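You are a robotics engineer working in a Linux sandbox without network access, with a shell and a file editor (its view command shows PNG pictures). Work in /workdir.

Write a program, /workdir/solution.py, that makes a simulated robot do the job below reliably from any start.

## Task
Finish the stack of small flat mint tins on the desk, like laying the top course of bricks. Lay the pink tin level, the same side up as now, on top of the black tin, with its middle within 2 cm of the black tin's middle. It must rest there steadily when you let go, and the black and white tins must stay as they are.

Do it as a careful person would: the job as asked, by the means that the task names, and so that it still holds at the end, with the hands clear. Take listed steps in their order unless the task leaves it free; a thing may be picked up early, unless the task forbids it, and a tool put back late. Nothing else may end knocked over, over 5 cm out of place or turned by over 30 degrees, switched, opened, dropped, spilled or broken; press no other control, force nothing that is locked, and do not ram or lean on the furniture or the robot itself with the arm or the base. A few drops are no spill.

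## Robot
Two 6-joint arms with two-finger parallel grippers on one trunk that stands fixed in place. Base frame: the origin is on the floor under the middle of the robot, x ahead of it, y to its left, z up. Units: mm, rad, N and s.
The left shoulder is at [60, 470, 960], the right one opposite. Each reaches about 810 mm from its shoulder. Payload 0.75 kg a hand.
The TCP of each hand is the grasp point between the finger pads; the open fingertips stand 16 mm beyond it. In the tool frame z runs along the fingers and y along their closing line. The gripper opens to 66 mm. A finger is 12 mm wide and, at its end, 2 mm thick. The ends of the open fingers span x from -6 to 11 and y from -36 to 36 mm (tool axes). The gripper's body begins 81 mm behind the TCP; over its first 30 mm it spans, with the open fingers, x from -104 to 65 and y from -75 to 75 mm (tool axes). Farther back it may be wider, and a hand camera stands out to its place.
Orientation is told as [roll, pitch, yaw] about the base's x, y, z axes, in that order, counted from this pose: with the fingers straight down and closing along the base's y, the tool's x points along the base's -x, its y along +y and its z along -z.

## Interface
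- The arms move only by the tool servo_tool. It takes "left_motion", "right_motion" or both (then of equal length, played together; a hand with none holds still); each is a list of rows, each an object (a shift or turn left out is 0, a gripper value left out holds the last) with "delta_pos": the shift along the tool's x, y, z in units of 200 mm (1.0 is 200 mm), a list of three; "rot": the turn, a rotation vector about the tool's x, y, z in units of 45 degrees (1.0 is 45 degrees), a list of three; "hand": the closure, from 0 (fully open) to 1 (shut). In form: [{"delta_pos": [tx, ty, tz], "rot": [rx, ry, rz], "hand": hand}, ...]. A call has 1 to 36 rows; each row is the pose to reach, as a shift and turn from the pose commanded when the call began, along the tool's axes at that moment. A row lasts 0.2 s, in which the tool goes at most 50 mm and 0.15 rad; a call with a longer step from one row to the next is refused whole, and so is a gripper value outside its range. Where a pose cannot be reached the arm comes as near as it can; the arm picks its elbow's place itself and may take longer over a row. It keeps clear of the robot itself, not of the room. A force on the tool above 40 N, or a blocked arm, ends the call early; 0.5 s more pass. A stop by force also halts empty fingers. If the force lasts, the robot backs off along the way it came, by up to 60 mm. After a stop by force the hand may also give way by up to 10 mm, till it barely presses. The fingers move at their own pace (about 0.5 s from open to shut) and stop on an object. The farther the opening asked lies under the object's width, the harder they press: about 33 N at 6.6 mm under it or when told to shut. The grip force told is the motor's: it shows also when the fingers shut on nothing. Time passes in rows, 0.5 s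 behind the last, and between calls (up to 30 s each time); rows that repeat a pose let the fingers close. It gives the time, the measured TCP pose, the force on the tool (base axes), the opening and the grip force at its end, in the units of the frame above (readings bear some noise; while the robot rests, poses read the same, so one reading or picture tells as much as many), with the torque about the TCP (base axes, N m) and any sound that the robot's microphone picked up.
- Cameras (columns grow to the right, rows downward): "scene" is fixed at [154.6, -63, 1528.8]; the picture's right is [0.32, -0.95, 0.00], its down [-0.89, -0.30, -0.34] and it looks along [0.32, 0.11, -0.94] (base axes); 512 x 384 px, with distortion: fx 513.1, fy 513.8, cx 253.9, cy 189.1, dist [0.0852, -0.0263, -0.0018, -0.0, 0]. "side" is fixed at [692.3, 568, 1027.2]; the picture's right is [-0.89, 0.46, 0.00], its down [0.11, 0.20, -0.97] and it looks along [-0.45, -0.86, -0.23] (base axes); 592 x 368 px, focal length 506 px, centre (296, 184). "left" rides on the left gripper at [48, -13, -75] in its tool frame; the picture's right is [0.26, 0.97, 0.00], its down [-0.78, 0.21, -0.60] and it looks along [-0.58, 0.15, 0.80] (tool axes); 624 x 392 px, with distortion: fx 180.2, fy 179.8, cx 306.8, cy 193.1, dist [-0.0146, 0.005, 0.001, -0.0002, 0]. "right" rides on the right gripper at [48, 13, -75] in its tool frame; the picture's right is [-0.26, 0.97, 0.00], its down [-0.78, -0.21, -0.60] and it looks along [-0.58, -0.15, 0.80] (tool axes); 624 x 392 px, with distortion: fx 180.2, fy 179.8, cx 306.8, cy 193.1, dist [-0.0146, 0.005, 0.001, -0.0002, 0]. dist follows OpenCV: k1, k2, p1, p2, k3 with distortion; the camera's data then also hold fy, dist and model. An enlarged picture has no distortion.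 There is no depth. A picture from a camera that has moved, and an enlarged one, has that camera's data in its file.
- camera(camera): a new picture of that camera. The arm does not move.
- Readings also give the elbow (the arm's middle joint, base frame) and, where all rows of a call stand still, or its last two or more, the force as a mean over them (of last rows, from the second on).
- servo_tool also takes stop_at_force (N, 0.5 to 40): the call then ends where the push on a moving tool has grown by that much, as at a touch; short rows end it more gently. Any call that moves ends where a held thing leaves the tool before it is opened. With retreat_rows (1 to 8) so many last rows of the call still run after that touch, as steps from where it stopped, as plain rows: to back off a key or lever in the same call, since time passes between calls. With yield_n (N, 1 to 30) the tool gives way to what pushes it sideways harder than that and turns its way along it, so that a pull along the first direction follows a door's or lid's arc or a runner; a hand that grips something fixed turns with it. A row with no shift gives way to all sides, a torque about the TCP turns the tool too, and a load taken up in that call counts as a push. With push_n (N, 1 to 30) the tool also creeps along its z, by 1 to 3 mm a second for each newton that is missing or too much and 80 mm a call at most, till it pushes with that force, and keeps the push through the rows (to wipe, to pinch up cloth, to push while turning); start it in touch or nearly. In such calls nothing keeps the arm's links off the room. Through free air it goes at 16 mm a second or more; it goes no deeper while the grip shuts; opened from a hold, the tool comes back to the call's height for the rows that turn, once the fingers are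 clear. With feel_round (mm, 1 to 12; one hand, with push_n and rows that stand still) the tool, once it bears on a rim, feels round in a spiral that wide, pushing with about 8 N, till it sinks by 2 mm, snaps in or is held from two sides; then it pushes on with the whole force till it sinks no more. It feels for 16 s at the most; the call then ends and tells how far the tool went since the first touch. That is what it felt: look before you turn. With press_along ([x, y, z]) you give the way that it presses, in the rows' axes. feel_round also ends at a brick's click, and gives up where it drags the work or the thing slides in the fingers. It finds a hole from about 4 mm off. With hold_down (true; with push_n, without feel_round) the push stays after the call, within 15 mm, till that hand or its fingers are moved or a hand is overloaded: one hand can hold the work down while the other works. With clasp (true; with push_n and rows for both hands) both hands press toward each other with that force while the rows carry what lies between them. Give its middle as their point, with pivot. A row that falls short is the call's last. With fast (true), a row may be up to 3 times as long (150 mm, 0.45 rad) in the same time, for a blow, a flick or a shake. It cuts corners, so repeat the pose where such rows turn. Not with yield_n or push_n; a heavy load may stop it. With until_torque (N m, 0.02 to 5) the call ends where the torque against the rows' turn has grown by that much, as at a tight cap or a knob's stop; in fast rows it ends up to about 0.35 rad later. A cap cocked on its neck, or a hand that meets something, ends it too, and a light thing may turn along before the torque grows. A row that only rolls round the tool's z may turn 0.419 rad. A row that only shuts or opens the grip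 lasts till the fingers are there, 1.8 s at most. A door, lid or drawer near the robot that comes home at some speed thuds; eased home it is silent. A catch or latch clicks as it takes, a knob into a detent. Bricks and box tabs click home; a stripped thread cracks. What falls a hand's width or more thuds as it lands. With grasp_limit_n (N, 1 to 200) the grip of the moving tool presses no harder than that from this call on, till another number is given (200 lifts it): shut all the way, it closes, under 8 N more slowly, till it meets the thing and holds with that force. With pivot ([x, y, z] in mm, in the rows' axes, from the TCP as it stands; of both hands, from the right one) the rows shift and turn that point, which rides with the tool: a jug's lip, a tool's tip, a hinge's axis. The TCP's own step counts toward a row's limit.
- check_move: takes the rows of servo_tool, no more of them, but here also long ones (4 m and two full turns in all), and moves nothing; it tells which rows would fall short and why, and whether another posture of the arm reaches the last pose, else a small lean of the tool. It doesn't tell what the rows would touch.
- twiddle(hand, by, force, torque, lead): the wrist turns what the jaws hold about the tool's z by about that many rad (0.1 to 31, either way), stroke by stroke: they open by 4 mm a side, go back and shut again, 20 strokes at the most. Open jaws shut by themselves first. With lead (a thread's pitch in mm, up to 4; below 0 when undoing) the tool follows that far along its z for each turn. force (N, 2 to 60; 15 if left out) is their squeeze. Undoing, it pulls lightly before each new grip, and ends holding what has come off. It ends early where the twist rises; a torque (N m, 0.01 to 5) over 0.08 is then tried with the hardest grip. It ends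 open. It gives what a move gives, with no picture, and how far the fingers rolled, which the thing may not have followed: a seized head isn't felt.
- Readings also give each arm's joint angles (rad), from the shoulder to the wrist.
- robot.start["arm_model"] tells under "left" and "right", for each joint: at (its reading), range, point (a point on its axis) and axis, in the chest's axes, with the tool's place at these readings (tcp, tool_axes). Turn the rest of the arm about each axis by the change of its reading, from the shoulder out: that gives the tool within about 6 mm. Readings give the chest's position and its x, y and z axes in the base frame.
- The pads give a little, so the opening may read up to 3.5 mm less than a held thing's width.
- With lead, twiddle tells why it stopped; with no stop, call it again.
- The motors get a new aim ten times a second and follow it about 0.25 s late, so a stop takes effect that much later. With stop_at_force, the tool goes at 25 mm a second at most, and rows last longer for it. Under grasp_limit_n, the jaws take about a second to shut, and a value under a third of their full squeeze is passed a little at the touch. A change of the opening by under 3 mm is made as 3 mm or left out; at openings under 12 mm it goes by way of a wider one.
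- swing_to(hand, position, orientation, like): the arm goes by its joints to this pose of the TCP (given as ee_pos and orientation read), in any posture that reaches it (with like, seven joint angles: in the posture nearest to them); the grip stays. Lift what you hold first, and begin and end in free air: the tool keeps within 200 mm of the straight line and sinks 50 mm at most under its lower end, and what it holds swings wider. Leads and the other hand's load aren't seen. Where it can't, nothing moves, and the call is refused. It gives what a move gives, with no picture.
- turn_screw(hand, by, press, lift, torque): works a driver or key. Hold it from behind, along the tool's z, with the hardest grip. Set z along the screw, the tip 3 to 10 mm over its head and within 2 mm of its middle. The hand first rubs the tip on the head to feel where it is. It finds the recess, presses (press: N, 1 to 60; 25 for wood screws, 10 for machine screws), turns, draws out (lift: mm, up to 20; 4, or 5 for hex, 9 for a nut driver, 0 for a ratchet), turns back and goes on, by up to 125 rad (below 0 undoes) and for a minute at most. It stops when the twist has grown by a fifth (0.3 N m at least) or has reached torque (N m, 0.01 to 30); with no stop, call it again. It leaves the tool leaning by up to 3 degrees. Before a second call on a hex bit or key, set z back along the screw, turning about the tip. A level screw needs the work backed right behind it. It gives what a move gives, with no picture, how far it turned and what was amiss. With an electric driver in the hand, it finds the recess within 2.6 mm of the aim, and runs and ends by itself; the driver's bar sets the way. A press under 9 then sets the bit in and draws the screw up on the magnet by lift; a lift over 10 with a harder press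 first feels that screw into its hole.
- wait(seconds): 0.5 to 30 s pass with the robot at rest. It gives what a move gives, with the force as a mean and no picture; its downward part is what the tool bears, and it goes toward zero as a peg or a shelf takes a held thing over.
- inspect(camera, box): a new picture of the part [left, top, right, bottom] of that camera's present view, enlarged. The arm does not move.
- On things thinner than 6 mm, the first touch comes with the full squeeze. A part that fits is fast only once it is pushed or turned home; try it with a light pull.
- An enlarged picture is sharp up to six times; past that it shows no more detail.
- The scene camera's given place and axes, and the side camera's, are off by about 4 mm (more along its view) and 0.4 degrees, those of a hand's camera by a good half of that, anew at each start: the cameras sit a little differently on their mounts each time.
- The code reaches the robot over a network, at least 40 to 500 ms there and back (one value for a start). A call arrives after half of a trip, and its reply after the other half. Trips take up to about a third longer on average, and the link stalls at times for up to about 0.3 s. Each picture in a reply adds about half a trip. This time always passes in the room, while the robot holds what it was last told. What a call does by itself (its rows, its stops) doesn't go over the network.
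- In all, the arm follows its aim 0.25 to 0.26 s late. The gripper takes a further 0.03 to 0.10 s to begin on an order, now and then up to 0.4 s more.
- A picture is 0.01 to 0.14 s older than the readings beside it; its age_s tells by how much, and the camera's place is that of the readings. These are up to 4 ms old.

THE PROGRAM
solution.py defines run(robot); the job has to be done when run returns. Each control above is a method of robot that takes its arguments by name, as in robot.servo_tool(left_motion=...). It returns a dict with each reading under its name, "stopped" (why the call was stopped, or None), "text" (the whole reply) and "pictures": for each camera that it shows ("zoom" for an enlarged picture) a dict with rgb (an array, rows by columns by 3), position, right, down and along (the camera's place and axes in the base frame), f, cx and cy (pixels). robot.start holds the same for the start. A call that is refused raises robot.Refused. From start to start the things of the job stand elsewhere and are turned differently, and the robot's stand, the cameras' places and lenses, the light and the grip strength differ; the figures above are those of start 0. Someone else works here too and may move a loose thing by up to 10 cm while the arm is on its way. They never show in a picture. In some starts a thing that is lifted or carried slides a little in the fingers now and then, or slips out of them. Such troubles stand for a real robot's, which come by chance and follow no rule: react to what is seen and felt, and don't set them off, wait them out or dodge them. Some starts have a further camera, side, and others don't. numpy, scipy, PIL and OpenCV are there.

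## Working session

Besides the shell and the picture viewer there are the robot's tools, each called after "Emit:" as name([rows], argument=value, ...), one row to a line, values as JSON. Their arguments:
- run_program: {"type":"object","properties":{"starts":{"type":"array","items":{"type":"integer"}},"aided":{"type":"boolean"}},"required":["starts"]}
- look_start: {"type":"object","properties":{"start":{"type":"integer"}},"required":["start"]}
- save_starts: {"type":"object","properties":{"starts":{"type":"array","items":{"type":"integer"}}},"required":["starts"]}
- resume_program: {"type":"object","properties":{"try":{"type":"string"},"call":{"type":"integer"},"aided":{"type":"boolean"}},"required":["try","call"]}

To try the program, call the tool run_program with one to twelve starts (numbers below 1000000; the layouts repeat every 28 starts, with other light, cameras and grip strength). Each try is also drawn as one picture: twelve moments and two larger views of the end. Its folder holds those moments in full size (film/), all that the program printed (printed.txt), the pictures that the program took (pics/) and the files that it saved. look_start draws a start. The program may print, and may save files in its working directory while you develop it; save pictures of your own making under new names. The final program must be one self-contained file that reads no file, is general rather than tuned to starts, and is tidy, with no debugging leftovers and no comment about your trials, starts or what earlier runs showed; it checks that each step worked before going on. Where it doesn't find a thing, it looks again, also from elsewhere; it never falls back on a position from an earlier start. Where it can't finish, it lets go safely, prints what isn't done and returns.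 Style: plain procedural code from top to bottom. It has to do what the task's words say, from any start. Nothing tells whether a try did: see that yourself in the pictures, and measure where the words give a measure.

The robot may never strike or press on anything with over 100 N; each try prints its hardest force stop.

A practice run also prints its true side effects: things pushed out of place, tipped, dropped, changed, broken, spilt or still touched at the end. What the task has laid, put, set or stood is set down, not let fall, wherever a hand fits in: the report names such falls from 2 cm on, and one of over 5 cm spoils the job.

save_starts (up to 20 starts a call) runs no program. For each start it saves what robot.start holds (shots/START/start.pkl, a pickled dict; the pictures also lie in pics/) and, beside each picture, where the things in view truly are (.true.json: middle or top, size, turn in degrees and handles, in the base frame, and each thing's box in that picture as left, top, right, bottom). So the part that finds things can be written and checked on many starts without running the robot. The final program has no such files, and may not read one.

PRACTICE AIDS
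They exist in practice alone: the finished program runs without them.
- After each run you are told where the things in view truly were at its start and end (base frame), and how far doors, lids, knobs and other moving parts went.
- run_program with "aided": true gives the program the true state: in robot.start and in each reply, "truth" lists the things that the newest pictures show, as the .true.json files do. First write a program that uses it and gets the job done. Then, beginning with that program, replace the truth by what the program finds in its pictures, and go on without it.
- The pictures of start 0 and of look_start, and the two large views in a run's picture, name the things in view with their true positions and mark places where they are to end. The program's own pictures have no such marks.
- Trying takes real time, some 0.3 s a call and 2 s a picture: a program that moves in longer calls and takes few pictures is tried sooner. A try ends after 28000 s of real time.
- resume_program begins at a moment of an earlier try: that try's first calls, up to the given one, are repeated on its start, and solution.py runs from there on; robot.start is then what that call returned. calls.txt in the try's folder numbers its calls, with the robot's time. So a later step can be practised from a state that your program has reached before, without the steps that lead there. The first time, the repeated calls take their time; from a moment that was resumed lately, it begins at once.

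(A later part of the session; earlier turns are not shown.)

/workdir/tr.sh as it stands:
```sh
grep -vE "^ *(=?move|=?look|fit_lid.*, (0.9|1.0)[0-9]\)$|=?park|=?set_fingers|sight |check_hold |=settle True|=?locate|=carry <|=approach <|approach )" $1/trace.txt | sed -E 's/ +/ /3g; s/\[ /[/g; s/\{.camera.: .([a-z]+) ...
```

```bash
cd /workdir && sed -n 1,520p dev/core.py
```

```text
"""Lay the pink mint tin on top of the black one.

The fixed camera gives the layout of the desk. The hand cameras then guide the
fingers by the print on the lids, which also shows how the hand really stands.
Poses are 4 x 4 matrices in mm. A tin's frame lies in the middle of its lid,
with x across it, y along it and z out of the lid.
"""
from itertools import product

import cv2
import numpy as np
from numpy.linalg import inv, norm
from numpy.polynomial.polynomial import polyvander2d
from scipy.spatial.transform import Rotation

# ---------------------------------------------------------------- the tins
WIDTH, LENGTH, HEIGHT = 50.0, 70.0, 14.0
USUAL_DESK_HEIGHT = 730.0  # where the search begins; the pictures tell the real height
LEANING = 15.0  # degrees; a tin that seems less tilted than this lies flat

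# The print on both lids as ink coverage, in cells of 1 x 2 mm.
SHADES = " .:-=+*#%@"
PRINT = np.array([[SHADES.index(cell) / 9 for cell in line] for line in (
    "            -*.--     ++  .*#*-             ",
    "             *-#+++**+#*+*+*#+**            ",
    "             =+*.:::.:::::.::::.            ",
    "              .                             ",
    "       +++- =+++:++.++:=+-+++++.-++=.       ",
    "       %@@#.%@@%-@%:@@**@+=#@#=+@%#@#       ",
    "       %@%@-@%@%-@%:@@%#@+ *@* -%@*:.       ",
    "       %@+@#@+@%-@%:@@%@@+ *@*  :+@@=       ",
    "       %@-%@%-@%-@%:@@+@@+ *@* +@*=@%.      ",
    "      .%@:#@#:@%-@%:@@-%@+ *@* :%@@@+       ",
    "       .. ... .. .. .. ... ...   ...        ",
    "                                            ",
    "            ....            ....            ",
    "          .*@@@@*: ...... .*%@%@#:          ",
    "          *@@-:#%%%@@@@@@%%%#-:%@#          ",
    "          -%#*#@@@@@@@@@@@@@@#*#%=          ",
    "          .*@@@@@@@@@@@@@@@@@@@@*.          ",
    "          *@@@@@@@@@@@@@@@@@@@@@@#.         ",
    "         :@@@@@@@@@@@@@@@@@@@@@@@@:         ",
    "         .%@@@@@@@@@@@@@@@@@@@@@@%:         ",
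    "          =@@@@@@@@%*##*%@@@@@@@@=          ",
    "           -#@@@@@@@@@@@@@@@@@@#:           ",
    "             :+%@@@@@@@@@@@@%*:             ",
    "                .-=+*****+-:.               ",
    "                                            ",
    "                                            ",
    "   .:::::...:::.:::::.::..:::.:::.:.        ",
    "   .............:..:.......:...........     ",
    "   ....................... ............     ",
    "             ..:-==++++++==-::.             ",
    "**++++++**##%@@@%*+#**%@%##@@@@%%##***++***#",
    "%%%%%%%%%%%%%%%%%++*++#%=#-%%%%%%%%%%%%%%%@@",
)], np.float32)
LETTER_ROWS = slice(4, 10)
INK_OF_ROW = np.repeat([0, 1, 0, 2], [12, 13, 4, 3])
INKS = np.dstack([PRINT * (INK_OF_ROW == ink)[:, None] for ink in range(3)])
DESK_COLOUR = (150, 130, 115)
COLOURS = {  # body, letters, bear, band
    "pink": ((165, 98, 118), (42, 36, 32), (175, 135, 92), (170, 162, 146)),
    "black": ((30, 26, 25), (180, 172, 158), (180, 140, 95), (178, 170, 154)),
}

# --------------------------------------------------------------- the robot
JOINTS = [0, 1, 3, 4, 5, 6]
SHOULDER = 1
# How far a joint's command runs on, either way, before friction lets it move.
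SLACK = np.array([0.0022, 0.020, 0.006, 0.0015, 0.0035, 0.0025])
WRIST = np.array([0.0, 0.0, -200.0])
EASY_REACH, FULL_REACH = 550.0, 592.0
FINGERTIPS, TIP_WIDTH = np.array([2.5, 0.0, 16.0]), 17.0
OPEN = 66.0
FINGERS_DOWN = np.diag([-1.0, 1.0, -1.0, 1.0])
# Straight edges of a finger's outline: two ends and the outward direction.
FINGER_EDGES = (
    ((-1.2, 0.0, 14.7), (-20.6, 5.33, -39.3), (-1, 0, 0)),
    ((0.7, 0.0, 15.93), (5.7, 0.0, 15.93), (0, 0, 1)),
    ((9.7, 4.76, 10.7), (18.0, 21.18, -29.3), (1, 0, 0)),
)

# ---------------------------------------------------------------- the plan
MAP_CORNER, MAP_CELLS, MAP_CELL = np.array([250.0, -450.0]), (320, 470), 2.0
LEANS = np.radians([-25, -10, 0, 10, 15, 20, 25, 30, 35, 45, 55, 65])
BEST_LEAN = np.radians(15)
LOOKING_LEAN = np.radians(35)
GRIP_DEPTH = 11.0  # of the fingers' lowest corners, which must stay clear of what bears the tin
CLEARANCE = 17.0
CARRY_HEIGHT = 24.0
RUN_UP = 7.0
GOOD_ENOUGH = 12.0
ROUNDS = 20


# ================================================================ geometry
def pose(position=(0, 0, 0), turn=(0, 0, 0)):
    matrix = np.eye(4)
    matrix[:3, :3] = cv2.Rodrigues(np.array(turn, float))[0]
    matrix[:3, 3] = position
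    return matrix


def pose_from_axes(position, axes):
    return pose(position, Rotation.from_matrix(np.transpose(axes)).as_rotvec())


def transform(frame, points):
    return np.asarray(points, float) @ frame[:3, :3].T + frame[:3, 3]


def raised(frame, height):
    return pose((0, 0, height)) @ frame


def turn_between(first, second):
    return Rotation.from_matrix(first[:3, :3].T @ second[:3, :3]).as_rotvec()


def shift_between(first, second):
    return second[:3, 3] - first[:3, 3]


def blend(first, second, count):
    """The poses that lead from the first to the second in equal steps."""
    shift, turn = shift_between(first, second), turn_between(first, second)
    return [pose(shift * part) @ first @ pose(turn=turn * part)
            for part in np.arange(1, count + 1) / count]


def yaw_of(frame):
    return np.arctan2(frame[1, 0] - frame[0, 1], frame[0, 0] + frame[1, 1])


def tilt_of(frame):
    return np.degrees(np.arccos(np.clip(frame[2, 2], -1, 1)))


def levelled(tin):
    return pose(tin[:3, 3], (0, 0, yaw_of(tin)))


def turned_like(place, tin):
    """The place, end for end if the tin then has less to turn."""
    return place if place[:3, 0] @ tin[:3, 0] >= 0 else place @ pose(turn=(0, 0, np.pi))


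def lattice(xs, ys, zs):
    return np.stack(np.meshgrid(xs, ys, zs, indexing="ij"), -1).reshape(-1, 3).astype(float)


def sheet(width, length, cell):
    """Cell centres on a lid's plane, laid out like a picture of the lid."""
    x, y = np.meshgrid(np.arange(cell / 2, width, cell) - width / 2,
                       length / 2 - np.arange(cell / 2, length, cell))
    return np.dstack([x, y, np.zeros_like(x)])


def tin_points(margin=0.0, depths=(HEIGHT,)):
    return lattice(np.linspace(-1, 1, 9) * (WIDTH / 2 + margin),
                   np.linspace(-1, 1, 11) * (LENGTH / 2 + margin), -np.array(depths))


def hand_points(gap):
    """Points on the fingers and, with room to spare, on the rail, the rear bracket and the camera."""
    parts = [lattice(np.linspace(-38, 38, 5), np.linspace(-78, 78, 11), [-71]),
             lattice(np.linspace(-108, -60, 4), np.linspace(-30, 30, 4), [-80]),
             lattice([45, 70], np.linspace(-30, 30, 4), [-57])]
    for back in np.arange(0, 90, 3.0):
        taper = min(back, 62)
        outer = gap / 2 + 3 + 0.41 * taper
        parts.append(lattice(np.linspace(-1 - 0.35 * taper, 9 + 0.35 * taper, 5),
                             [-outer, -gap / 2, gap / 2, outer], [FINGERTIPS[2] - back]))
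    return np.vstack(parts)


def finger_outline(gap):
    """Points on the fingers' outline, with the directions along it and out of it."""
    rows = []
    for side, (first, last, outward) in product(([1, -1, 1], [1, 1, 1]), np.array(FINGER_EDGES)):
        for point in np.linspace(first, last, 6 + int(norm(last - first) / 3)):
            rows.append([(point + (0, gap / 2, 0)) * side, (last - first) * side / 100, outward])
    return np.swapaxes(rows, 0, 1)


PRINTED_AREA = sheet(PRINT.shape[1], 2 * PRINT.shape[0], 0.5)
OPEN_HAND, SHUT_HAND = hand_points(OPEN), hand_points(0.0)


# ================================================================ pictures
def view_of(picture, frame=None):
    """The picture together with the pose of its camera."""
    if frame is None:
        frame = pose_from_axes(picture["position"], [picture["right"], picture["down"], picture["along"]])
    return dict(picture, frame=frame, rgb=np.asarray(picture["rgb"], np.float32))


def project(view, points):
    local = transform(inv(view["frame"]), points)
    depth = np.maximum(local[..., 2], 1.0)
    x, y = np.clip(local[..., 0] / depth, -2, 2), np.clip(local[..., 1] / depth, -1.5, 1.5)
    if "dist" in view:
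        k1, k2, p1, p2, k3 = view["dist"]
        r2 = x * x + y * y
        bulge = 1 + r2 * (k1 + r2 * (k2 + r2 * k3))
        bulge = np.maximum(bulge, 0.7)
        x, y = (x * bulge + 2 * p1 * x * y + p2 * (r2 + 2 * x * x),
                y * bulge + 2 * p2 * x * y + p1 * (r2 + 2 * y * y))
    return np.stack([view["cx"] + view["f"] * x, view["cy"] + view.get("fy", view["f"]) * y], -1)


def sample(image, pixels):
    return cv2.remap(image, pixels.astype(np.float32), None, cv2.INTER_LINEAR)


def blur(image, sigma_x, sigma_y=None):
    return cv2.GaussianBlur(image, (0, 0), sigma_x, sigmaY=sigma_y or sigma_x)


def disc(size):
    return cv2.getStructuringElement(cv2.MORPH_ELLIPSE, (size, size))


def features(rgb):
    """Brightness and two colour contrasts, at half size."""
    mix = np.float32([[0.33, 2, 0], [0.33, -2, 2], [0.33, 0, -2]])
    return blur(cv2.resize(rgb, None, fx=0.5, fy=0.5, interpolation=cv2.INTER_AREA) @ mix, 0.8)


def enlarge(robot, camera, view, points):
    """A new, enlarged view of the points, or None if they are out of the picture."""
    pixels = project(view, points)
    size = view["rgb"].shape[1::-1]
    low, high = np.clip(pixels.min(0), 0, size), np.clip(pixels.max(0), 0, size)
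    if min(high - low) < 20:
        return None
    reply = robot.inspect(camera=camera, box=[int(value) for value in (*low, *high)])
    return view_of(reply["pictures"]["zoom"], view["frame"])


def search_lid(view, kind, plane, size, angles, count):
    """The poses on a plane where the picture looks most like that lid."""
    body, *inks = np.float32(COLOURS[kind])
    lid = np.full((84, 84, 3), DESK_COLOUR, np.float32)
    lid[7:77, 17:67] = body
    lid[10:74, 20:64] += np.repeat(INKS, 2, axis=0) @ (inks - body)
    lid[72:77, 17:67] = inks[2]
    flat = features(sample(view["rgb"], project(view, transform(plane, sheet(*size, 1.0)))))
    scores = np.array([
        cv2.matchTemplate(flat, features(cv2.warpAffine(
            lid, cv2.getRotationMatrix2D((41.5, 41.5), float(angle), 1), (84, 84),
            borderMode=cv2.BORDER_REPLICATE)), cv2.TM_CCOEFF_NORMED) for angle in angles])
    found = []
    for _ in range(count):
        index, row, column = np.unravel_index(np.argmax(scores), scores.shape)
        if scores[index, row, column] < 0.3:
            break
        position = (2 * column + 42 - size[0] / 2, size[1] / 2 - 2 * row - 42, 0)
        found.append(plane @ pose(position, (0, 0, np.radians(angles[index]))))
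        scores[:, max(row - 12, 0):row + 13, max(column - 12, 0):column + 13] = -1
    return found


def lid_cells(view, tin, sigma):
    """The colours that the picture has in the cells of the print, if the tin lies so."""
    flat = sample(view["rgb"], project(view, transform(tin, PRINTED_AREA)))
    flat = cv2.resize(flat, PRINT.shape[::-1], interpolation=cv2.INTER_AREA)
    return blur(flat, sigma, sigma / 2).reshape(-1, 3).astype(float)


def nudged(view, tin, step):
    """The tin shifted and turned in its plane, moved along the line of sight, and tilted."""
    ray = shift_between(view["frame"], tin)
    return pose(ray * step[3] / 30) @ tin @ pose((*step[:2], 0), step[[4, 5, 2]] / 25)


def unexplained(cells, weight, span):
    cells = (cells - cells.mean(0)) * weight
    return (cells - span @ (span.T @ cells)).ravel() / (cells.std() + 1)


def fit_lid(view, kind, tin, may_tilt):
    """Align the print with the picture, coarse to fine. Gives the tin's pose and a match up to 1."""
    across, down = np.meshgrid(np.linspace(-1, 1, PRINT.shape[1]), np.linspace(-1, 1, PRINT.shape[0]))
    most = 6 if may_tilt else 4
    for sigma, free, degree in ((3.0, 3, 1), (2.0, 4, 2), (1.4, most, 2), (0.9, most, 2)):
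        lighting = polyvander2d(across, down, (degree, degree))
        basis = np.dstack([blur(INKS, sigma, sigma / 2), lighting]).reshape(PRINT.size, -1)
        weight = np.ones((PRINT.size, 1))
        for _ in range(12):
            seen = lid_cells(view, tin, sigma)
            for _ in range(2):
                colours = np.linalg.lstsq(basis * weight, seen * weight, rcond=None)[0]
                miss = norm(seen - basis @ colours, axis=1, keepdims=True)
                weight = 1 / np.hypot(1, miss / (3 * np.median(miss) + 1))
            span = np.linalg.qr(basis * weight)[0]
            error = unexplained(seen, weight, span)
            nearby = [lid_cells(view, nudged(view, tin, 0.2 * axis), sigma) for axis in np.eye(6)[:free]]
            slopes = np.column_stack([(unexplained(cells, weight, span) - error) / 0.2 for cells in nearby])
            step = np.pad(-np.linalg.lstsq(slopes, error, rcond=None)[0], (0, 6 - free))
            tin = nudged(view, tin, step / max(1, np.abs(step).max() / 2.5))
            if np.abs(step).max() < 0.03 * sigma:
                break
    letters, body = colours[0], colours[3]
    if not (letters.sum() > 20 if kind == "black" else letters.sum() < -20 and body[0] > 1.1 * body[1]):
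        return tin, 0.0
    whole = 1 - norm(miss * weight) ** 2 / (norm((seen - seen.mean(0)) * weight) ** 2 + 1e-6)
    # The strokes of the large letters tell a lid from other things of like colours.
    first, second = (np.diff(image.reshape(PRINT.shape)[LETTER_ROWS]).ravel()
                     for image in (seen @ letters, basis[:, 0]))
    return tin, min(whole, first @ second / (norm(first) * norm(second) + 1e-6))


def find_lid(view, kind, guess):
    """The tin's pose near a guess, or None if its lid does not show there."""
    seeds = search_lid(view, kind, guess, (160, 160), range(-24, 25, 6), 1) + [guess]
    seeds += [seeds[0] @ pose(turn=tilt * axis) for axis in np.eye(3)[:2] for tilt in (-0.5, 0.5)]
    best, highest = None, 0.88
    for seed in seeds:
        tin, match = fit_lid(view, kind, seed, True)
        if match > highest:
            best, highest = tin, match
        # From afar two tilts look much alike, so a tilted fit is weighed against all others.
        if match > 0.95 and tilt_of(inv(guess) @ tin) < LEANING:
            break
    return best


def remounted(view, error):
    """The view with its camera shifted and turned, in units of a mount's usual error."""
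    return dict(view, frame=view["frame"] @ pose(3 * error[:3], 0.004 * error[3:]))


def fit_camera_mount(view, gap):
    """The hand camera's true pose in the tool frame, from the outline of the fingers, or None."""
    points, along, outward = finger_outline(gap)
    grey = blur(view["rgb"].mean(2), 0.8)
    error = np.zeros(6)
    for window in view["f"] * np.array([0.07, 0.04, 0.02, 0.012]):
        pixels, ahead, outside = project(remounted(view, error), [points, points + along, points + outward])
        normals = (ahead - pixels)[:, ::-1] * (-1, 1)
        normals /= norm(normals, axis=1, keepdims=True)
        normals *= np.sign(((outside - pixels) * normals).sum(1, keepdims=True))
        probes = pixels[:, None] + np.arange(-window, window, 0.25)[:, None] * normals[:, None]
        inside = sample(grey, probes - normals[:, None])
        rise = sample(grey, probes + normals[:, None]) - inside
        edges = np.arange(len(points)), np.argmax(rise / np.sqrt(inside + 20), axis=1)
        in_picture = (pixels > 8).all(1) & (pixels < np.subtract(grey.shape[::-1], 9)).all(1)
        seen = in_picture & (rise[edges] > 5)
        for _ in range(8):
            miss, *nearby = (((project(remounted(view, guess), points) - probes[edges]) * normals).sum(1)
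                             for guess in [error, *(error + 0.01 * np.eye(6))])
            slopes = (nearby - miss) / 0.01
            weighted = slopes * seen / (1 + (6 * miss / window) ** 2)
            error -= np.linalg.solve(weighted @ slopes.T + np.eye(6), weighted @ miss + error)
    agree = seen & (np.abs(miss) < 0.8)
    return remounted(view, error)["frame"] if agree.sum() > 0.78 * in_picture.sum() else None


def map_desk(view, pink, black):
    """Where the desk is bare, and how high the things on it may stand."""
    level = black[2, 3] - 2 * HEIGHT
    rgb = blur(view["rgb"], 1.2) + 1
    around = sample(rgb, project(view, transform(black, sheet(150, 150, 5.0))))
    ratio = rgb / np.median(around.reshape(-1, 3), axis=0)
    bright = ratio.mean(2)
    grey = (ratio[..., 2] - ratio[..., 0]) / bright > 0.1
    desk_like = cv2.morphologyEx(np.uint8(~grey & (bright > 0.68)), cv2.MORPH_OPEN, disc(5))
    labels = cv2.connectedComponents(desk_like)[1]
    tins = np.zeros_like(desk_like)
    for tin in (pink, black):
        corners = project(view, transform(tin, tin_points(7, (0, tin[2, 3] - level))))
        cv2.fillConvexPoly(tins, cv2.convexHull(np.int32(corners.round())), 1)
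    beside = labels[(cv2.dilate(tins, disc(31)) & desk_like) > 0]
    desk = np.uint8(labels == np.argmax(np.bincount(beside, minlength=2)[1:]) + 1) | tins
    top = cv2.fillConvexPoly(np.zeros_like(desk), cv2.convexHull(cv2.findNonZero(desk)), 1)
    # Dark and whitish things stand up; mid grey is the flat mouse mat or a shadow.
    things = np.uint8((bright < np.where(grey, 0.52, 0.36)) | grey & (bright > 0.98)) & top & (1 - tins)
    things = cv2.morphologyEx(things, cv2.MORPH_CLOSE, disc(3))
    things = cv2.morphologyEx(cv2.morphologyEx(things, cv2.MORPH_OPEN, disc(9)), cv2.MORPH_CLOSE, disc(13))

    ground = lattice(*(corner + MAP_CELL * np.arange(count) for corner, count in zip(MAP_CORNER, MAP_CELLS)),
                     [level]).reshape(*MAP_CELLS, 3)
    covered = [sample(things, project(view, ground + (0, 0, height))) for height in range(5, 65, 10)]
    heights = np.float32(13 * np.cumprod(covered, axis=0).sum(0))
    heights = cv2.dilate(heights, disc(5))
    on_stack = (np.abs(transform(inv(black), ground)[..., :2]) < (WIDTH / 2, LENGTH / 2)).all(2)
    heights[on_stack] = np.maximum(heights[on_stack], 2 * HEIGHT)
    return {
        "level": level,
        "bare": sample(desk, project(view, ground)),
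        "top": sample(top, project(view, ground)),
        "heights": {margin: cv2.dilate(heights, disc(margin + 1)) for margin in (0, 4, 10)},
    }


# ==================================================================== arms
def new_arm(robot, name):
    start = robot.start
    model = start["arm_model"][name]
    chest = np.array(start["chest position"])
    axes = np.array(model["axis"])[JOINTS]
    tool = pose(start[name + "_ee_pos"],
                Rotation.from_euler("xyz", start[name + "_orientation"]).as_rotvec()) @ FINGERS_DOWN
    lens = view_of(start["pictures"].get(name) or robot.camera(camera=name)["pictures"][name])
    arm = {
        "name": name,
        "side": 1 if name == "left" else -1,
        "axes": axes / norm(axes, axis=1, keepdims=True),
        "pivots": np.array(model["point"])[JOINTS] + chest,
        "zero": np.array(model["at"])[JOINTS],
        "home": pose_from_axes(model["tcp"] + chest, model["tool_axes"]),
        "lead": SLACK * (0, 1, 0, 0, 0, 0),  # where each command stands within its slack
        "skew": np.eye(4),  # how the hand is really turned against its readings
        "lens": dict(lens, frame=inv(tool) @ lens["frame"]),
        "calibrated": False,
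        "blocked": 0,
    }
    take_readings(arm, start)
    return arm


def take_readings(arm, reply):
    arm["joints"] = np.array(reply[arm["name"] + "_joint angles"])[JOINTS]
    arm["gap"] = reply[arm["name"] + "_finger_gap"]


def forward(arm, joints):
    """The tool's pose at these joint angles, and its Jacobian."""
    frame, axes, pivots = np.eye(4), [], []
    for axis, pivot, angle in zip(arm["axes"], arm["pivots"], joints - arm["zero"]):
        axes.append(frame[:3, :3] @ axis)
        pivots.append(transform(frame, pivot))
        frame = frame @ pose(pivot, axis * angle) @ pose(-pivot)
    tool = frame @ arm["home"]
    return tool, np.hstack([np.cross(axes, tool[:3, 3] - pivots), axes]).T


def inverse(arm, goal, joints):
    """Joint angles for a pose. At the end of its reach the hand leans to get there."""
    shoulder = arm["pivots"][SHOULDER]
    for _ in range(200):
        wrist = transform(goal, WRIST)
        if norm(wrist - shoulder) <= FULL_REACH:
            break
        axis = goal[:3, :3].T @ np.cross(wrist - goal[:3, 3], shoulder - goal[:3, 3])
        goal = goal @ pose(FINGERTIPS, 0.003 * axis / norm(axis)) @ pose(-FINGERTIPS)
    scale = np.repeat([1.0, 200.0], 3)
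    for _ in range(30):
        tool, jacobian = forward(arm, joints)
        error = scale * np.r_[shift_between(tool, goal), tool[:3, :3] @ turn_between(tool, goal)]
        if norm(error) < 0.02:
            break
        jacobian = scale[:, None] * jacobian
        step = np.linalg.solve(jacobian.T @ jacobian + 25 * np.eye(6), jacobian.T @ error)
        joints = joints + step / max(1, np.abs(step).max() / 0.2)
    return joints


def reach_of(arm, tool):
    return transform(tool, WRIST) - arm["pivots"][SHOULDER]


def tool_of(arm):
    return forward(arm, arm["joints"])[0] @ arm["skew"]


def command(robot, arm, aims, lead, closure=None):
    """Send the arm through joint commands that end with this lead. False if it was stopped."""
    origin = forward(arm, arm["joints"] + arm["lead"])[0]
    rows = []
    for aim in aims + 3 * aims[-1:]:
        tool = forward(arm, aim)[0]
        rows.append({"delta_pos": ((inv(origin) @ tool)[:3, 3] / 200).tolist(),
                     "rot": (turn_between(origin, tool) / (np.pi / 4)).tolist()})
        if closure is not None:
            rows[-1]["hand"] = closure
    try:
        reply = robot.servo_tool(**{arm["name"] + "_motion": rows})
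    except robot.Refused:
        return False
    take_readings(arm, reply)
    arm["lead"] = 0 * lead if reply["stopped"] else lead
    return not reply["stopped"]


def follow(robot, arm, path):
    """Go through joint angles, taking up each joint's slack where it changes direction."""
    aims, joints, lead = [], arm["joints"], arm["lead"]
    for following in path:
        change, before = following - joints, lead
        lead = np.where(np.abs(change) > 0.0004, SLACK * np.sign(change), lead)
        if not aims or lead[SHOULDER] != before[SHOULDER]:
            aims.append(joints + lead)
        aims.append(following + lead)
        joints = following
    return command(robot, arm, aims, lead)


def move(robot, arm, goal, step=22.0):
    """Move the tool along a straight line, so many mm a row. False if it was stopped."""
    goal = goal @ inv(arm["skew"])
    gap, stops = arm["gap"], 0
    for _ in range(8):
        tool = forward(arm, arm["joints"])[0]
        count = 1 + int(max(norm(shift_between(tool, goal)) / step, norm(turn_between(tool, goal)) / 0.09))
        path = [arm["joints"]]
        for waypoint in blend(tool, goal, count)[:26]:
            path.append(inverse(arm, waypoint, path[-1]))
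        if not follow(robot, arm, path[1:]):
            # The elbow's friction alone can stop a stretched arm, so that gets a slower try.
            stretched = norm(reach_of(arm, tool_of(arm))) > EASY_REACH
            stops, step = stops + 1, step / 2
            if abs(arm["gap"] - gap) > 3:
                return False
            if stops > 2 or not stretched:
                arm["blocked"] += 1
                return False
        elif count < len(path):
            return True
```

```bash
cd /workdir && sed -n 520,1100p dev/core.py
```

```text
            return True
    return False


def settle(robot, arm, goal, step, tolerance):
    """Move, and correct until the readings agree. False if the tool is not there."""
    for _ in range(3):
        if not move(robot, arm, goal, step):
            return False
        if norm(shift_between(tool_of(arm), goal)) < tolerance:
            return True
    return norm(shift_between(tool_of(arm), goal)) < tolerance + 6


def set_fingers(robot, arm, closure):
    for _ in range(3):
        before = arm["gap"]
        command(robot, arm, [arm["joints"] + arm["lead"]], arm["lead"], closure)
        if min(abs(arm["gap"] - before), abs(arm["gap"] - OPEN * (1 - closure))) < 1:
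            return


def holds_tin(arm):
    return WIDTH - 6 < arm["gap"] < WIDTH + 5


def touch_down(robot, arm, depth):
    """Sink by the soft shoulder alone until it stalls. False if nothing bears the hand that far down."""
    lowest = tool_of(arm)[2, 3] - depth
    angles = []
    while tool_of(arm)[2, 3] > lowest:
        if not follow(robot, arm, [arm["joints"] + 0.005 * np.eye(6)[SHOULDER]]):
            return False
        angles.append(arm["joints"][SHOULDER])
        if len(angles) > 3 and angles[-1] - angles[-4] < 0.007:
            return True
    return False


def ease_off(robot, arm):
    """Take the push off the shoulder, within its slack, so that the hand stays put."""
    slack = np.eye(6)[SHOULDER] * arm["lead"]
    command(robot, arm, [arm["joints"] + arm["lead"] - 1.3 * slack], arm["lead"] - 0.8 * slack)


def park(robot, arm, position=(300, 400, 1000)):
    """Rise clear of everything on the desk, then draw back out of the camera's view."""
    goal = pose(np.multiply(position, (1, arm["side"], 1))) @ FINGERS_DOWN
    for _ in range(3):
        tool = tool_of(arm)
        if norm(shift_between(tool, goal)) < 25:
            break
        rise = USUAL_DESK_HEIGHT + 150 - tool[2, 3]
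        if rise < 10 or move(robot, arm, raised(tool, rise), 12.0):
            move(robot, arm, goal)
    if arm["gap"] < OPEN - 2:
        set_fingers(robot, arm, 0.0)


# ================================================================= looking
def look(robot, arm, kind, guess):
    """A tin's pose as the hand camera sees it, or None if it is not near the guess."""
    tool = tool_of(arm)
    guess = inv(tool) @ guess
    zoom = enlarge(robot, arm["name"], arm["lens"], transform(guess, tin_points(22, (0,))))
    tin = None if zoom is None else find_lid(zoom, kind, guess)
    return None if tin is None else tool @ tin


def sight(robot, arm, kind, expected, tolerance):
    """Look at a tin whose turn is known, and learn from it how the hand is really turned.

    Gives the tin's pose, or None if it is no longer where it was expected.
    """
    seen = look(robot, arm, kind, expected)
    if seen is None or norm(turn_between(seen, expected)) > np.radians(17):
        return None
    in_tool = inv(tool_of(arm)) @ seen
    reading = forward(arm, arm["joints"])[0]
    skew = pose(turn=turn_between(reading, expected @ inv(in_tool)))
    tin = reading @ skew @ in_tool
    if norm(shift_between(expected, tin)[:2]) > tolerance:
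        return None
    arm["skew"] = skew
    return tin


def locate(robot, camera, view, kind):
    """Search a whole picture for a tin and confirm it in an enlarged one."""
    plane = pose((560, 20, USUAL_DESK_HEIGHT + 1.5 * HEIGHT))
    for guess in search_lid(view, kind, plane, (620, 920), range(0, 360, 10), 3):
        zoom = enlarge(robot, camera, view, transform(guess, tin_points(25, (0,))))
        tin = None if zoom is None else find_lid(zoom, kind, guess)
        if tin is not None and abs(tin[2, 3] - plane[2, 3]) < 70:
            lies_flat = camera == "scene" and tilt_of(tin) < LEANING
            return fit_lid(zoom, kind, levelled(tin), False)[0] if lies_flat else tin
    return None


def scout(robot, arms, kind):
    """Search the desk with the hand cameras."""
    for x, y in ((520, 180), (450, 50), (550, 280)):
        for arm in arms:
            above = pose((x, arm["side"] * y, USUAL_DESK_HEIGHT + 210))
            tin = None
            if move(robot, arm, above @ grip_pose(LOOKING_LEAN, arm["side"])):
                picture = robot.camera(camera=arm["name"])["pictures"][arm["name"]]
                tin = locate(robot, arm["name"], view_of(picture, tool_of(arm) @ arm["lens"]["frame"]), kind)
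            if tin is not None and tilt_of(tin) < LEANING:
                tin = sight(robot, arm, kind, levelled(tin), 60)
            park(robot, arm)
            if tin is not None:
                return tin
    return None


def survey(robot, arms, last_black):
    """Clear the view and give both tins' poses and a map of the desk, or None."""
    for arm in arms:
        park(robot, arm)
    for retry in (False, True):
        view = view_of(robot.camera(camera="scene")["pictures"]["scene"])
        pink, black = locate(robot, "scene", view, "pink"), locate(robot, "scene", view, "black")
        if pink is None and retry:
            pink = scout(robot, arms, "pink")
        if pink is None:
            continue
        if black is None and last_black is not None and norm(shift_between(pink, last_black)) < LENGTH:
            black = last_black  # The pink tin covers its lid.
        if black is None and retry:
            black = scout(robot, arms, "black")
        if black is None:
            continue
        # The distance along the view is the least certain; the tin rests on the desk or on the stack.
        gap = transform(pink, tin_points(-2))[:, 2].min() - black[2, 3]
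        if gap < -HEIGHT or norm(shift_between(pink, black)[:2]) > WIDTH:
            gap += 2 * HEIGHT
        ray = shift_between(view["frame"], pink)
        pink = pose(-ray * gap / ray[2]) @ pink
        return pink, black, map_desk(view, pink, black)
    return None


# ================================================================ planning
def map_cells(points):
    cells = np.int32(np.round((points[:, :2] - MAP_CORNER) / MAP_CELL))
    return tuple(np.clip(cells, 0, np.subtract(MAP_CELLS, 1)).T)


def is_clear(desk, points, margin=4):
    return (points[:, 2] >= desk["level"] + desk["heights"][margin][map_cells(points)] - 0.5).all()


def lies_within(area, tin, margin):
    return area[map_cells(transform(tin, tin_points(margin)))].all()


def grip_pose(lean, end):
    """The tool in a tin's frame: closing across it, leaning toward one end, camera uppermost."""
    depth = GRIP_DEPTH - TIP_WIDTH / 2 * abs(np.sin(lean))
    return (pose((0, 0, -depth), (0, 0, end * np.pi / 2)) @ FINGERS_DOWN
            @ pose(turn=(0, lean, 0)) @ pose(-FINGERTIPS))


GRIPS = [(((lean - BEST_LEAN) / 0.3) ** 2, grip_pose(lean, end)) for lean in LEANS for end in (-1, 1)]


def strain(arm, tools, spare):
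    """A cost that grows as the arm is stretched; infinite if it cannot go through these poses."""
    reach = np.array([reach_of(arm, tool) for tool in tools])
    rolls = [np.arctan2(-tool[0, 1], tool[1, 1]) for tool in tools] - np.arctan2(reach[:, 1], reach[:, 0])
    reach = norm(reach, axis=1)
    if max(abs(rolls)) > 2.75 or np.ptp(rolls) > np.pi or min(reach) < 280 or max(reach) > FULL_REACH - spare:
        return np.inf
    return sum((np.maximum(reach - EASY_REACH, 0) / 18) ** 2)


def best_grip(arm, places, desk, margin=4):
    """The easiest grip that serves at all these places of the tin, and its cost."""
    costs = [cost + strain(arm, [place @ grip for place in places], margin) for cost, grip in GRIPS]
    for index in np.argsort(costs):
        grip = GRIPS[index][1]
        if np.isfinite(costs[index]) and all(
                is_clear(desk, transform(place @ grip, OPEN_HAND), margin) for place in places):
            return grip, costs[index]
    return None, np.inf


def stop_beside(arm, top):
    """Where the held tin pauses, so that the black lid shows between the fingers."""
    away = np.sign(transform(inv(top), arm["pivots"][SHOULDER]))
    return top @ pose((10 * away[0], -(LENGTH + 9) * away[1], CLEARANCE))


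def plan_backdrops(arm, desk):
    """Poses of the hand, those first from which its camera sees the fingers against bare desk."""
    hand = pose((0, 0, desk["level"] + 70)) @ grip_pose(LOOKING_LEAN, arm["side"])
    eye = (hand @ arm["lens"]["frame"])[:3, 3]
    outline = finger_outline(OPEN)[0]
    rays = transform(hand, outline[outline[:, 2] > -20]) - eye
    ground = eye + rays * (desk["level"] - eye[2]) / rays[:, 2:]
    room = cv2.distanceTransform(desk["bare"] & (desk["heights"][4] == 0), cv2.DIST_L2, 3)
    spots = sorted(lattice(range(400, 620, 20), range(-240, 241, 20), [0]),
                   key=lambda spot: np.exp(-room[map_cells(ground + spot)] / 20).sum())
    return [tool for tool in (pose(spot) @ hand for spot in spots)
            if strain(arm, [tool], 0) == 0 and is_clear(desk, transform(raised(tool, -30), OPEN_HAND), 10)]


def plan_direct(arms, pink, top, desk):
    """The arm and grip that take the tin straight to the stack, or None."""
    options = [(arm, *best_grip(arm, [pink, stop_beside(arm, top), top], desk)) for arm in arms]
    arm, grip, _ = min(options, key=lambda option: option[2])
    return None if grip is None else (arm, grip)


def plan_relay(arms, pink, top, desk):
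    """An arm, a grip and a bare spot from which the tin can go on to the stack, or None."""
    givers = [arm for arm in arms if best_grip(arm, [pink], desk)[0] is not None]
    takers = [arm for arm in arms if best_grip(arm, [top], desk)[0] is not None]
    best, lowest = None, np.inf
    for offset in lattice(np.arange(-200, 201, 16), np.arange(-320, 321, 16), [-2 * HEIGHT]):
        spot = pose(offset) @ top
        if not (givers and takers and lies_within(desk["bare"], spot, 25)
                and is_clear(desk, transform(spot, tin_points(15)), 10)):
            continue
        onward = norm(offset) / 40 + min(best_grip(arm, [spot, top], desk, 10)[1] for arm in takers)
        unturned = pose(shift_between(pink, spot) * (1, 1, 0)) @ pink
        for arm in givers if onward < lowest else ():
            for place, penalty in ((spot, 0), (unturned, 20 if tilt_of(pink) > 5 else np.inf)):
                grip, cost = best_grip(arm, [pink, place], desk)
                if cost + penalty + onward < lowest:
                    best, lowest = (arm, grip, place), cost + penalty + onward
    return best


def lid_touches(arms, pink, desk):
    """Arms, each with a pose of its shut fingertips on the lid's middle, leaning toward the shoulder."""
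    touches = []
    for lean, yaw, arm in product(np.radians([15, 25, 35, 45]), np.radians([90, 110, 65, 30, 0, -40]), arms):
        axis = np.cross(pink[:3, 3] - arm["pivots"][SHOULDER], (0, 0, 1))
        tool = (pose(pink[:3, 3], lean * axis / norm(axis)) @ pose(turn=(0, 0, yaw * arm["side"]))
                @ FINGERS_DOWN @ pose(-FINGERTIPS))
        cost = strain(arm, [tool], 4) + lean
        if np.isfinite(cost) and is_clear(desk, transform(raised(tool, 24), OPEN_HAND)):
            touches.append((cost, arm, inv(pink) @ tool))
    return [touch[1:] for touch in sorted(touches, key=lambda touch: touch[0])]


def behind(touch, heading):
    """The pose moved from the lid to just behind the tin, with the fingertips close above the desk."""
    touch = touch @ pose((0, 0, HEIGHT / 2))
    points = transform(touch, SHUT_HAND)
    points = points[points[:, 2] < 0]
    back = WIDTH / 2
    while (np.abs(points - back * heading)[:, :2] < (WIDTH / 2, LENGTH / 2)).all(1).any():
        back += 1
    return pose(-(back + RUN_UP) * heading) @ touch


def can_slide(arm, first, stroke, desk):
    """Whether the shut hand can take this pose and go on by the stroke."""
    tools = [first] + blend(first, pose(stroke) @ first, 6)
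    return (np.isfinite(strain(arm, tools, 4))
            and all(is_clear(desk, transform(tool, SHUT_HAND)) for tool in tools))


def plan_slide(arms, pink, desk):
    """How to shift the tin to where it can be gripped, or None.

    The tin is pushed from behind if the hand can get there, and otherwise drawn by its lid.
    Gives the arm, its pose on the lid, its pose behind the tin (or None) and the stroke.
    """
    touches = lid_touches(arms, pink, desk)
    steps = np.arange(-180, 181, 6)
    drawn = None
    for offset in sorted(lattice(steps, steps, [0]), key=norm):
        if drawn and norm(offset) > norm(drawn[-1]) + 60:
            break
        spot = pose(offset) @ pink
        if not (norm(offset) > 15 and lies_within(desk["top"], spot, -8)
                and all(is_clear(desk, transform(tin, tin_points(-3)), 0) for tin in blend(pink, spot, 6))
                and any(best_grip(arm, [spot], desk, 10)[0] is not None for arm in arms)):
            continue
        heading = offset @ pink[:3, :3] / norm(offset)
        pushable = tilt_of(pink) < LEANING and np.abs(heading).max() > 0.93
        stroke = offset * (1 + RUN_UP / norm(offset))
        for arm, touch in touches:
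            if pushable and can_slide(arm, pink @ behind(touch, heading), stroke, desk):
                return arm, touch, behind(touch, heading), stroke
            if not drawn and can_slide(arm, pink @ touch, offset, desk):
                drawn = arm, touch, None, offset
    return drawn


def plan_route(tin, goal, grip, desk):
    """Waypoints that carry the tin low over the desk, round or else over what is in the way."""
    body = np.vstack([tin_points(), transform(grip, OPEN_HAND)]) - (0, 0, 8)
    dx, dy, _ = shift_between(tin, goal)
    for height in (CARRY_HEIGHT, 2 * HEIGHT + CLEARANCE, 65, 100):
        lifted = raised(tin, max(desk["level"] + HEIGHT + height - tin[2, 3], CLEARANCE))
        for corner in ([], [(dx, 0, 0)], [(0, dy, 0)], [(dx, dy, 0)]):
            route = [lifted] + [pose(shift) @ lifted for shift in corner] + [goal]
            if all(is_clear(desk, transform(waypoint, body))
                   for leg in zip(route, route[1:]) for waypoint in blend(*leg, 20)[:-1]):
                return route
    return route


# ================================================================= actions
def calibrate(robot, arm, desk):
    """Find out, once, where the hand's camera really sits. Failing that, its given place serves."""
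    for tool in plan_backdrops(arm, desk)[:12:4]:
        if arm["calibrated"] or not move(robot, arm, tool):
            return
        zoom = enlarge(robot, arm["name"], arm["lens"], lattice([-28, 24], [-42, 42], [-30, 16]))
        mount = fit_camera_mount(zoom, arm["gap"])
        if mount is not None:
            arm["lens"]["frame"], arm["calibrated"] = mount, True


def approach(robot, arm, pink, grip, desk):
    """Bring the open hand over the tin, looking as it sinks. Gives the tin's pose or None."""
    calibrate(robot, arm, desk)
    if not move(robot, arm, raised(pink @ grip, 140)):
        return None
    for heights, tolerance in (((75, 52), 26), ((35, 28), 9)):
        for height in heights:
            if not move(robot, arm, raised(pink @ grip, height), 12.0):
                return None
            seen = sight(robot, arm, "pink", pink, tolerance)
            if seen is not None:
                break
        else:
            return None
        pink = seen
    return pink


def pick(robot, arm, pink, grip, desk):
    """Grip the pink tin across its width. Gives its pose as this arm measures it, or None."""
    pink = approach(robot, arm, pink, grip, desk)
    for height, tolerance in ((GRIP_DEPTH + 11, (2.5, 5, 5)), (0, (4, 5, 1.6))):
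        for leeway in (1, 1, 1.2, 1.6):
            if pink is None or not move(robot, arm, raised(pink @ grip, height), 5.0):
                return None
            pink = sight(robot, arm, "pink", pink, 8)
            if pink is None:
                return None
            tips = transform(inv(raised(pink, height)) @ tool_of(arm), FINGERTIPS)
            if (np.abs(tips - transform(grip, FINGERTIPS)) < np.multiply(tolerance, leeway)).all():
                break
        else:
            return None
    set_fingers(robot, arm, 1.0)
    return pink if holds_tin(arm) else None


def check_hold(robot, arm, grip):
    """The grip as it now is, or None if the tin has left the fingers."""
    tin = look(robot, arm, "pink", tool_of(arm) @ inv(grip)) if holds_tin(arm) else None
    return None if tin is None else inv(tin) @ tool_of(arm)


def carry(robot, arm, grip, waypoints, tolerance):
    """Take the held tin through these poses. Gives the grip at the end, or None."""
    for waypoint in waypoints:
        if grip is None or not settle(robot, arm, waypoint @ grip, 12.0, tolerance):
            return None
        grip = check_hold(robot, arm, grip)
    return grip


def let_go(robot, arm):
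    ease_off(robot, arm)
    set_fingers(robot, arm, 0.0)
    move(robot, arm, raised(tool_of(arm), 30), 5.0)


def put_down(robot, arm, grip, place):
    """Lower the held tin until it is borne. False if it does not come to rest at its place."""
    for tolerance in (4, 6, 9):
        grip = carry(robot, arm, grip, [raised(place, CLEARANCE)], 4.0)
        if grip is None:
            return False
        if norm(shift_between(tool_of(arm) @ inv(grip), place)[:2]) > tolerance:
            continue
        if not (settle(robot, arm, raised(place, 9) @ grip, 3.0, 3.0)
                and move(robot, arm, raised(place, 4) @ grip, 2.0) and touch_down(robot, arm, 22)):
            return False
        grip = check_hold(robot, arm, grip)
        if grip is not None and norm(shift_between(tool_of(arm) @ inv(grip), place)) < GOOD_ENOUGH:
            let_go(robot, arm)
            return True
    return False


def transfer(robot, arm, grip, pink, place, desk, black=None):
    """Pick the pink tin up and lay it on a place: on the desk or, if given, on the black tin."""
    pause = raised(place, CARRY_HEIGHT) if black is None else stop_beside(arm, place)
    route = plan_route(pink, pause, grip, desk)
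    seen = pick(robot, arm, pink, grip, desk)
    if seen is None:
        return False
    to_arm = pose(shift_between(pink, seen))  # from the fixed camera's measures to this arm's
    grip = carry(robot, arm, grip, [to_arm @ waypoint for waypoint in route], 7.0)
    if grip is None:
        return False
    seen = None if black is None else sight(robot, arm, "black", to_arm @ black, 25)
    if seen is not None:
        to_arm = pose(shift_between(black, seen))
        if shift_between(to_arm @ place, tool_of(arm) @ inv(grip))[2] < CLEARANCE - 2:
            grip = carry(robot, arm, grip, [to_arm @ pause], 4.0)
    return put_down(robot, arm, grip, to_arm @ place)


def slide(robot, arm, touch, push, stroke, pink, desk):
    """Shift the tin over the desk with the shut fingertips, which rest on its lid or stand behind it."""
    pink = approach(robot, arm, pink, touch, desk)
    if pink is None:
        return False
    set_fingers(robot, arm, 1.0)
    if push is None:
        # Aiming a little under the lid keeps a light load on it all the way.
        return (settle(robot, arm, raised(pink @ touch, 9), 5.0, 3.0) and touch_down(robot, arm, 22)
                and move(robot, arm, raised(pose(stroke) @ tool_of(arm), -5), 3.0))
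    return (move(robot, arm, raised(pink @ push, 38), 8.0)
            and settle(robot, arm, raised(pink @ push, 14), 5.0, 3.0)
            and settle(robot, arm, pink @ push, 3.0, 2.5)
            and move(robot, arm, pose(stroke) @ pink @ push, 3.0))


def break_off(robot, arm, desk):
    """Set down whatever is between the fingers, right where it is."""
    if 3 < arm["gap"] < OPEN - 1:
        for _ in range(3):
            if touch_down(robot, arm, tool_of(arm)[2, 3] - desk["level"]):
                break
        let_go(robot, arm)


def advance(robot, arms, pink, black, top, desk):
    """Try the next step toward the stack. False if there is none."""
    if plan := plan_direct(arms, pink, top, desk):
        arm, grip = plan
        worked = transfer(robot, arm, grip, pink, top, desk, black)
    elif plan := plan_relay(arms, pink, top, desk):
        arm, grip, spot = plan
        worked = transfer(robot, arm, grip, pink, spot, desk)
    elif plan := plan_slide(arms, pink, desk):
        arm, touch, push, stroke = plan
        worked = slide(robot, arm, touch, push, stroke, pink, desk)
    else:
        return False
    if not worked:
        break_off(robot, arm, desk)
    return True


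def run(robot):
    """Look at the desk and take one step, until the pictures show the pink tin on the black one."""
    arms = [new_arm(robot, "left"), new_arm(robot, "right")]
    black = None
    for rounds_left in range(ROUNDS, -1, -1):
        found = survey(robot, arms, black)
        if found is None:
            print("Not done: the lids of the pink and the black tin were not both found.")
            return
        pink, black, desk = found
        top = turned_like(raised(black, HEIGHT), pink)
        distance = norm(shift_between(pink, top))
        if distance < GOOD_ENOUGH and tilt_of(pink) < 5:
            print("Done: the pink tin lies on the black tin.")
            return
        blocked = sum(arm["blocked"] for arm in arms) > 2
        if blocked or not rounds_left or not advance(robot, arms, pink, black, top, desk):
            break
    print(f"Not done: the pink tin is {distance:.0f} mm from its place on the black tin.")
```

View /workdir/runs/016_start141/film.png

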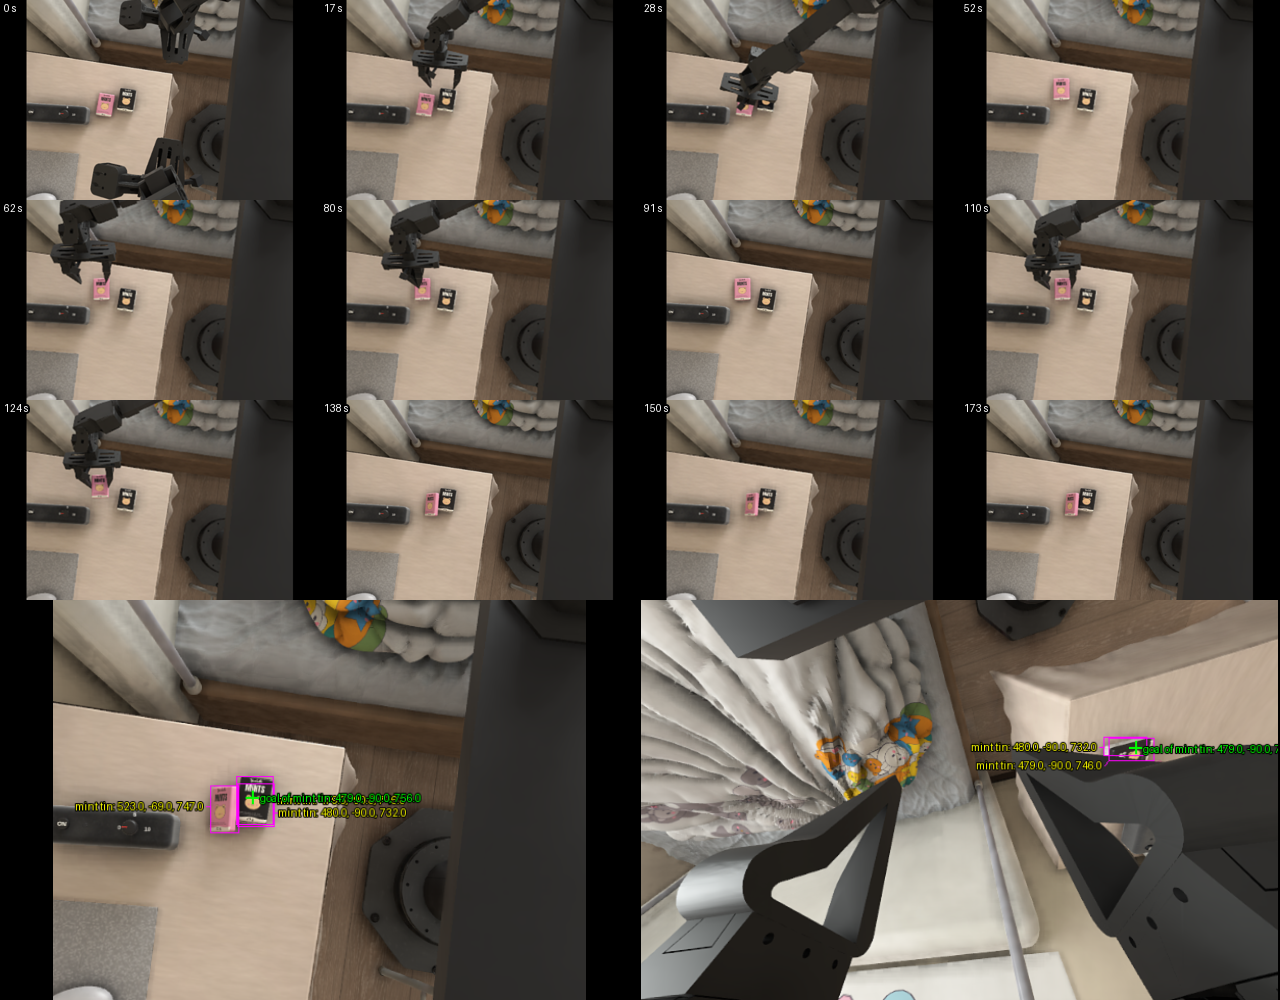

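```bash
cd /workdir && ls runs/016_start141/pics | head -80; cat runs/016_start141/printed.txt | tail; sh tr.sh runs/016_start141 200 | tail -25; ls shots | head -40; grep -h -i -o '"name": "[^"]*"' shots/*/pics/*.true.json shots/*/*.true.json 2>/dev/null | sort | uniq -c
```

```text
000_left.json
000_left.png
000_right.json
000_right.png
000_scene.json
000_scene.png
000_side.json
000_side.png
004_scene.json
004_scene.png
005_zoom.json
005_zoom.png
006_zoom.json
006_zoom.png
009_zoom.json
009_zoom.png
013_zoom.json
013_zoom.png
015_zoom.json
015_zoom.png
028_scene.json
028_scene.png
029_zoom.json
029_zoom.png
030_zoom.json
030_zoom.png
034_zoom.json
034_zoom.png
037_zoom.json
037_zoom.png
039_zoom.json
039_zoom.png
042_zoom.json
042_zoom.png
051_scene.json
051_scene.png
052_zoom.json
052_zoom.png
053_zoom.json
053_zoom.png
057_zoom.json
057_zoom.png
060_zoom.json
060_zoom.png
062_zoom.json
062_zoom.png
064_zoom.json
064_zoom.png
067_zoom.json
067_zoom.png
069_zoom.json
069_zoom.png
072_zoom.json
072_zoom.png
077_zoom.json
077_zoom.png
084_scene.json
084_scene.png
085_zoom.json
085_zoom.png
086_zoom.json
086_zoom.png
087_scene.json
087_scene.png
088_zoom.json
088_zoom.png
089_zoom.json
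089_zoom.png
092_left.json
092_left.png
093_zoom.json
093_zoom.png
094_zoom.json
094_zoom.png
098_right.json
098_right.png
099_zoom.json
099_zoom.png
Not done: the pink tin is 54 mm from its place on the black tin.
      fit_lid {} pink <[512. -46. 751.] [-28.6 0. 16. ]> True -> (<[511.8 -62.4 732.6] [-47.4 -9.9 27.4]>, 0.00)
      fit_lid {} pink <[512. -46. 751.] [28.6 0. 16. ]> True -> (<[497.1 -186.2 593.1] [34.3 -9.7 33.1]>, 0.00)
      fit_lid {} pink <[512. -46. 751.] [0. -28.6 16. ]> True -> (<[511.9 -43.4 762. ] [-5.3 -22.9 3. ]>, 0.00)
      fit_lid {} pink <[512. -46. 751.] [0. 28.6 16. ]> True -> (<[511.5 -80. 721.4] [8.1 39.1 26.9]>, 0.21)
      #74 inspect left 
      fit_lid {} pink <[414. 344. 751.] [0. 0. -20.]> True -> (<[392. 383. 695.8] [11.5 2.1 1.4]>, 0.00)
      fit_lid {} pink <[414. 344. 751.] [-28.6 0. -20. ]> True -> (<[383.9 380.3 674.7] [-12.7 8.6 -1.4]>, 0.00)
      fit_lid {} pink <[414. 344. 751.] [28.6 -0. -20. ]> True -> (<[404.4 363.6 724.8] [23.6 -6.7 -10.1]>, 0.00)
      fit_lid {} pink <[414. 344. 751.] [-0. -28.6 -20. ]> True -> (<[410.6 362.6 730.3] [-0.7 -20.8 -7.7]>, 0.00)
      fit_lid {} pink <[414. 344. 751.] [0. 28.6 -20. ]> True -> (<[382.3 396.3 674.1] [29.9 24.1 8. ]>, 0.00)
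        #75 t160.0 l rows 23 at [300.3, 400.3, 1002.8] [-0.7 -1.3 0.2] F [12.0, -4.9, 1.5] gap 65.9/0.0 
      #76 t165.4 r rows 23 at [520.0, -192.9, 934.1] [-2.9 36.4 -95.1] F [-15.4, -7.6, 0.0] gap 65.7/0.0 
    #77 camera right 
      #78 inspect right 
      fit_lid {} pink <[524. -76. 751.] [0. 0. 180.]> True -> (<[525.2 -69.6 738.9] [3.3 -26.8 177. ]>, 0.10)
      fit_lid {} pink <[524. -74. 751.] [0. 0. 180.]> True -> (<[525.2 -69.6 739. ] [3.2 -26.9 177. ]>, 0.11)
      fit_lid {} pink <[524. -76. 751.] [-28.6 0. 180. ]> True -> (<[520.4 -66.8 728.4] [-40.1 12.3 178.3]>, 0.19)
      fit_lid {} pink <[524. -76. 751.] [28.6 0. 180. ]> True -> (<[520.1 -71.1 712.1] [39.1 2.6 -162.8]>, 0.24)
      fit_lid {} pink <[524. -76. 751.] [0. 28.6 180. ]> True -> (<[517.8 -61.4 713.1] [-5.2 19.7 -174. ]>, 0.06)
        #79 t173.3 r rows 23 at [298.5, -397.2, 1005.1] [1.8 0.9 -3.6] F [11.9, 4.4, 0.8] gap 65.7/0.0 
  =scout <[527.1 -74. 748.7] [2. -41.5 -174.6]>
=survey (<[527.8 -74.3 745. ] [2. -41.5 -174.6]>, <[477.9 -87.7 746.4] [0. 0. -178.9]>, {})
plan_direct (left, right) <[527.8 -74.3 745. ] [2. -41.5 -174.6]> <[477.9 -87.7 760.4] [0. 0. -178.9]> {} -> None [0.0s]
plan_relay (left, right) <[527.8 -74.3 745. ] [2. -41.5 -174.6]> <[477.9 -87.7 760.4] [0. 0. -178.9]> {} -> None [0.0s]
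plan_slide (left, right) <[527.8 -74.3 745. ] [2. -41.5 -174.6]> {} -> None [1.9s]
0
1
10
11
12
13
14
15
16
17
18
19
2
20
21
22
23
24
25
26
27
28
29
3
30
31
32
33
34
35
36
37
38
39
4
5
6
7
8
9
     36 "name": "bottle cap"
    116 "name": "computer mouse"
      4 "name": "cup lid"
      4 "name": "desk lamp head"
     24 "name": "drinking bottle"
     24 "name": "hair clip jaw"
     24 "name": "hair clip"
     24 "name": "laptop lid"
     20 "name": "laptop stand"
     20 "name": "laptop"
    480 "name": "mint tin"
     96 "name": "mouse mat"
     60 "name": "portable speaker power button"
    160 "name": "portable speaker volume dial"
    120 "name": "portable speaker"
      4 "name": "small card box"
      4 "name": "takeaway cup"
```

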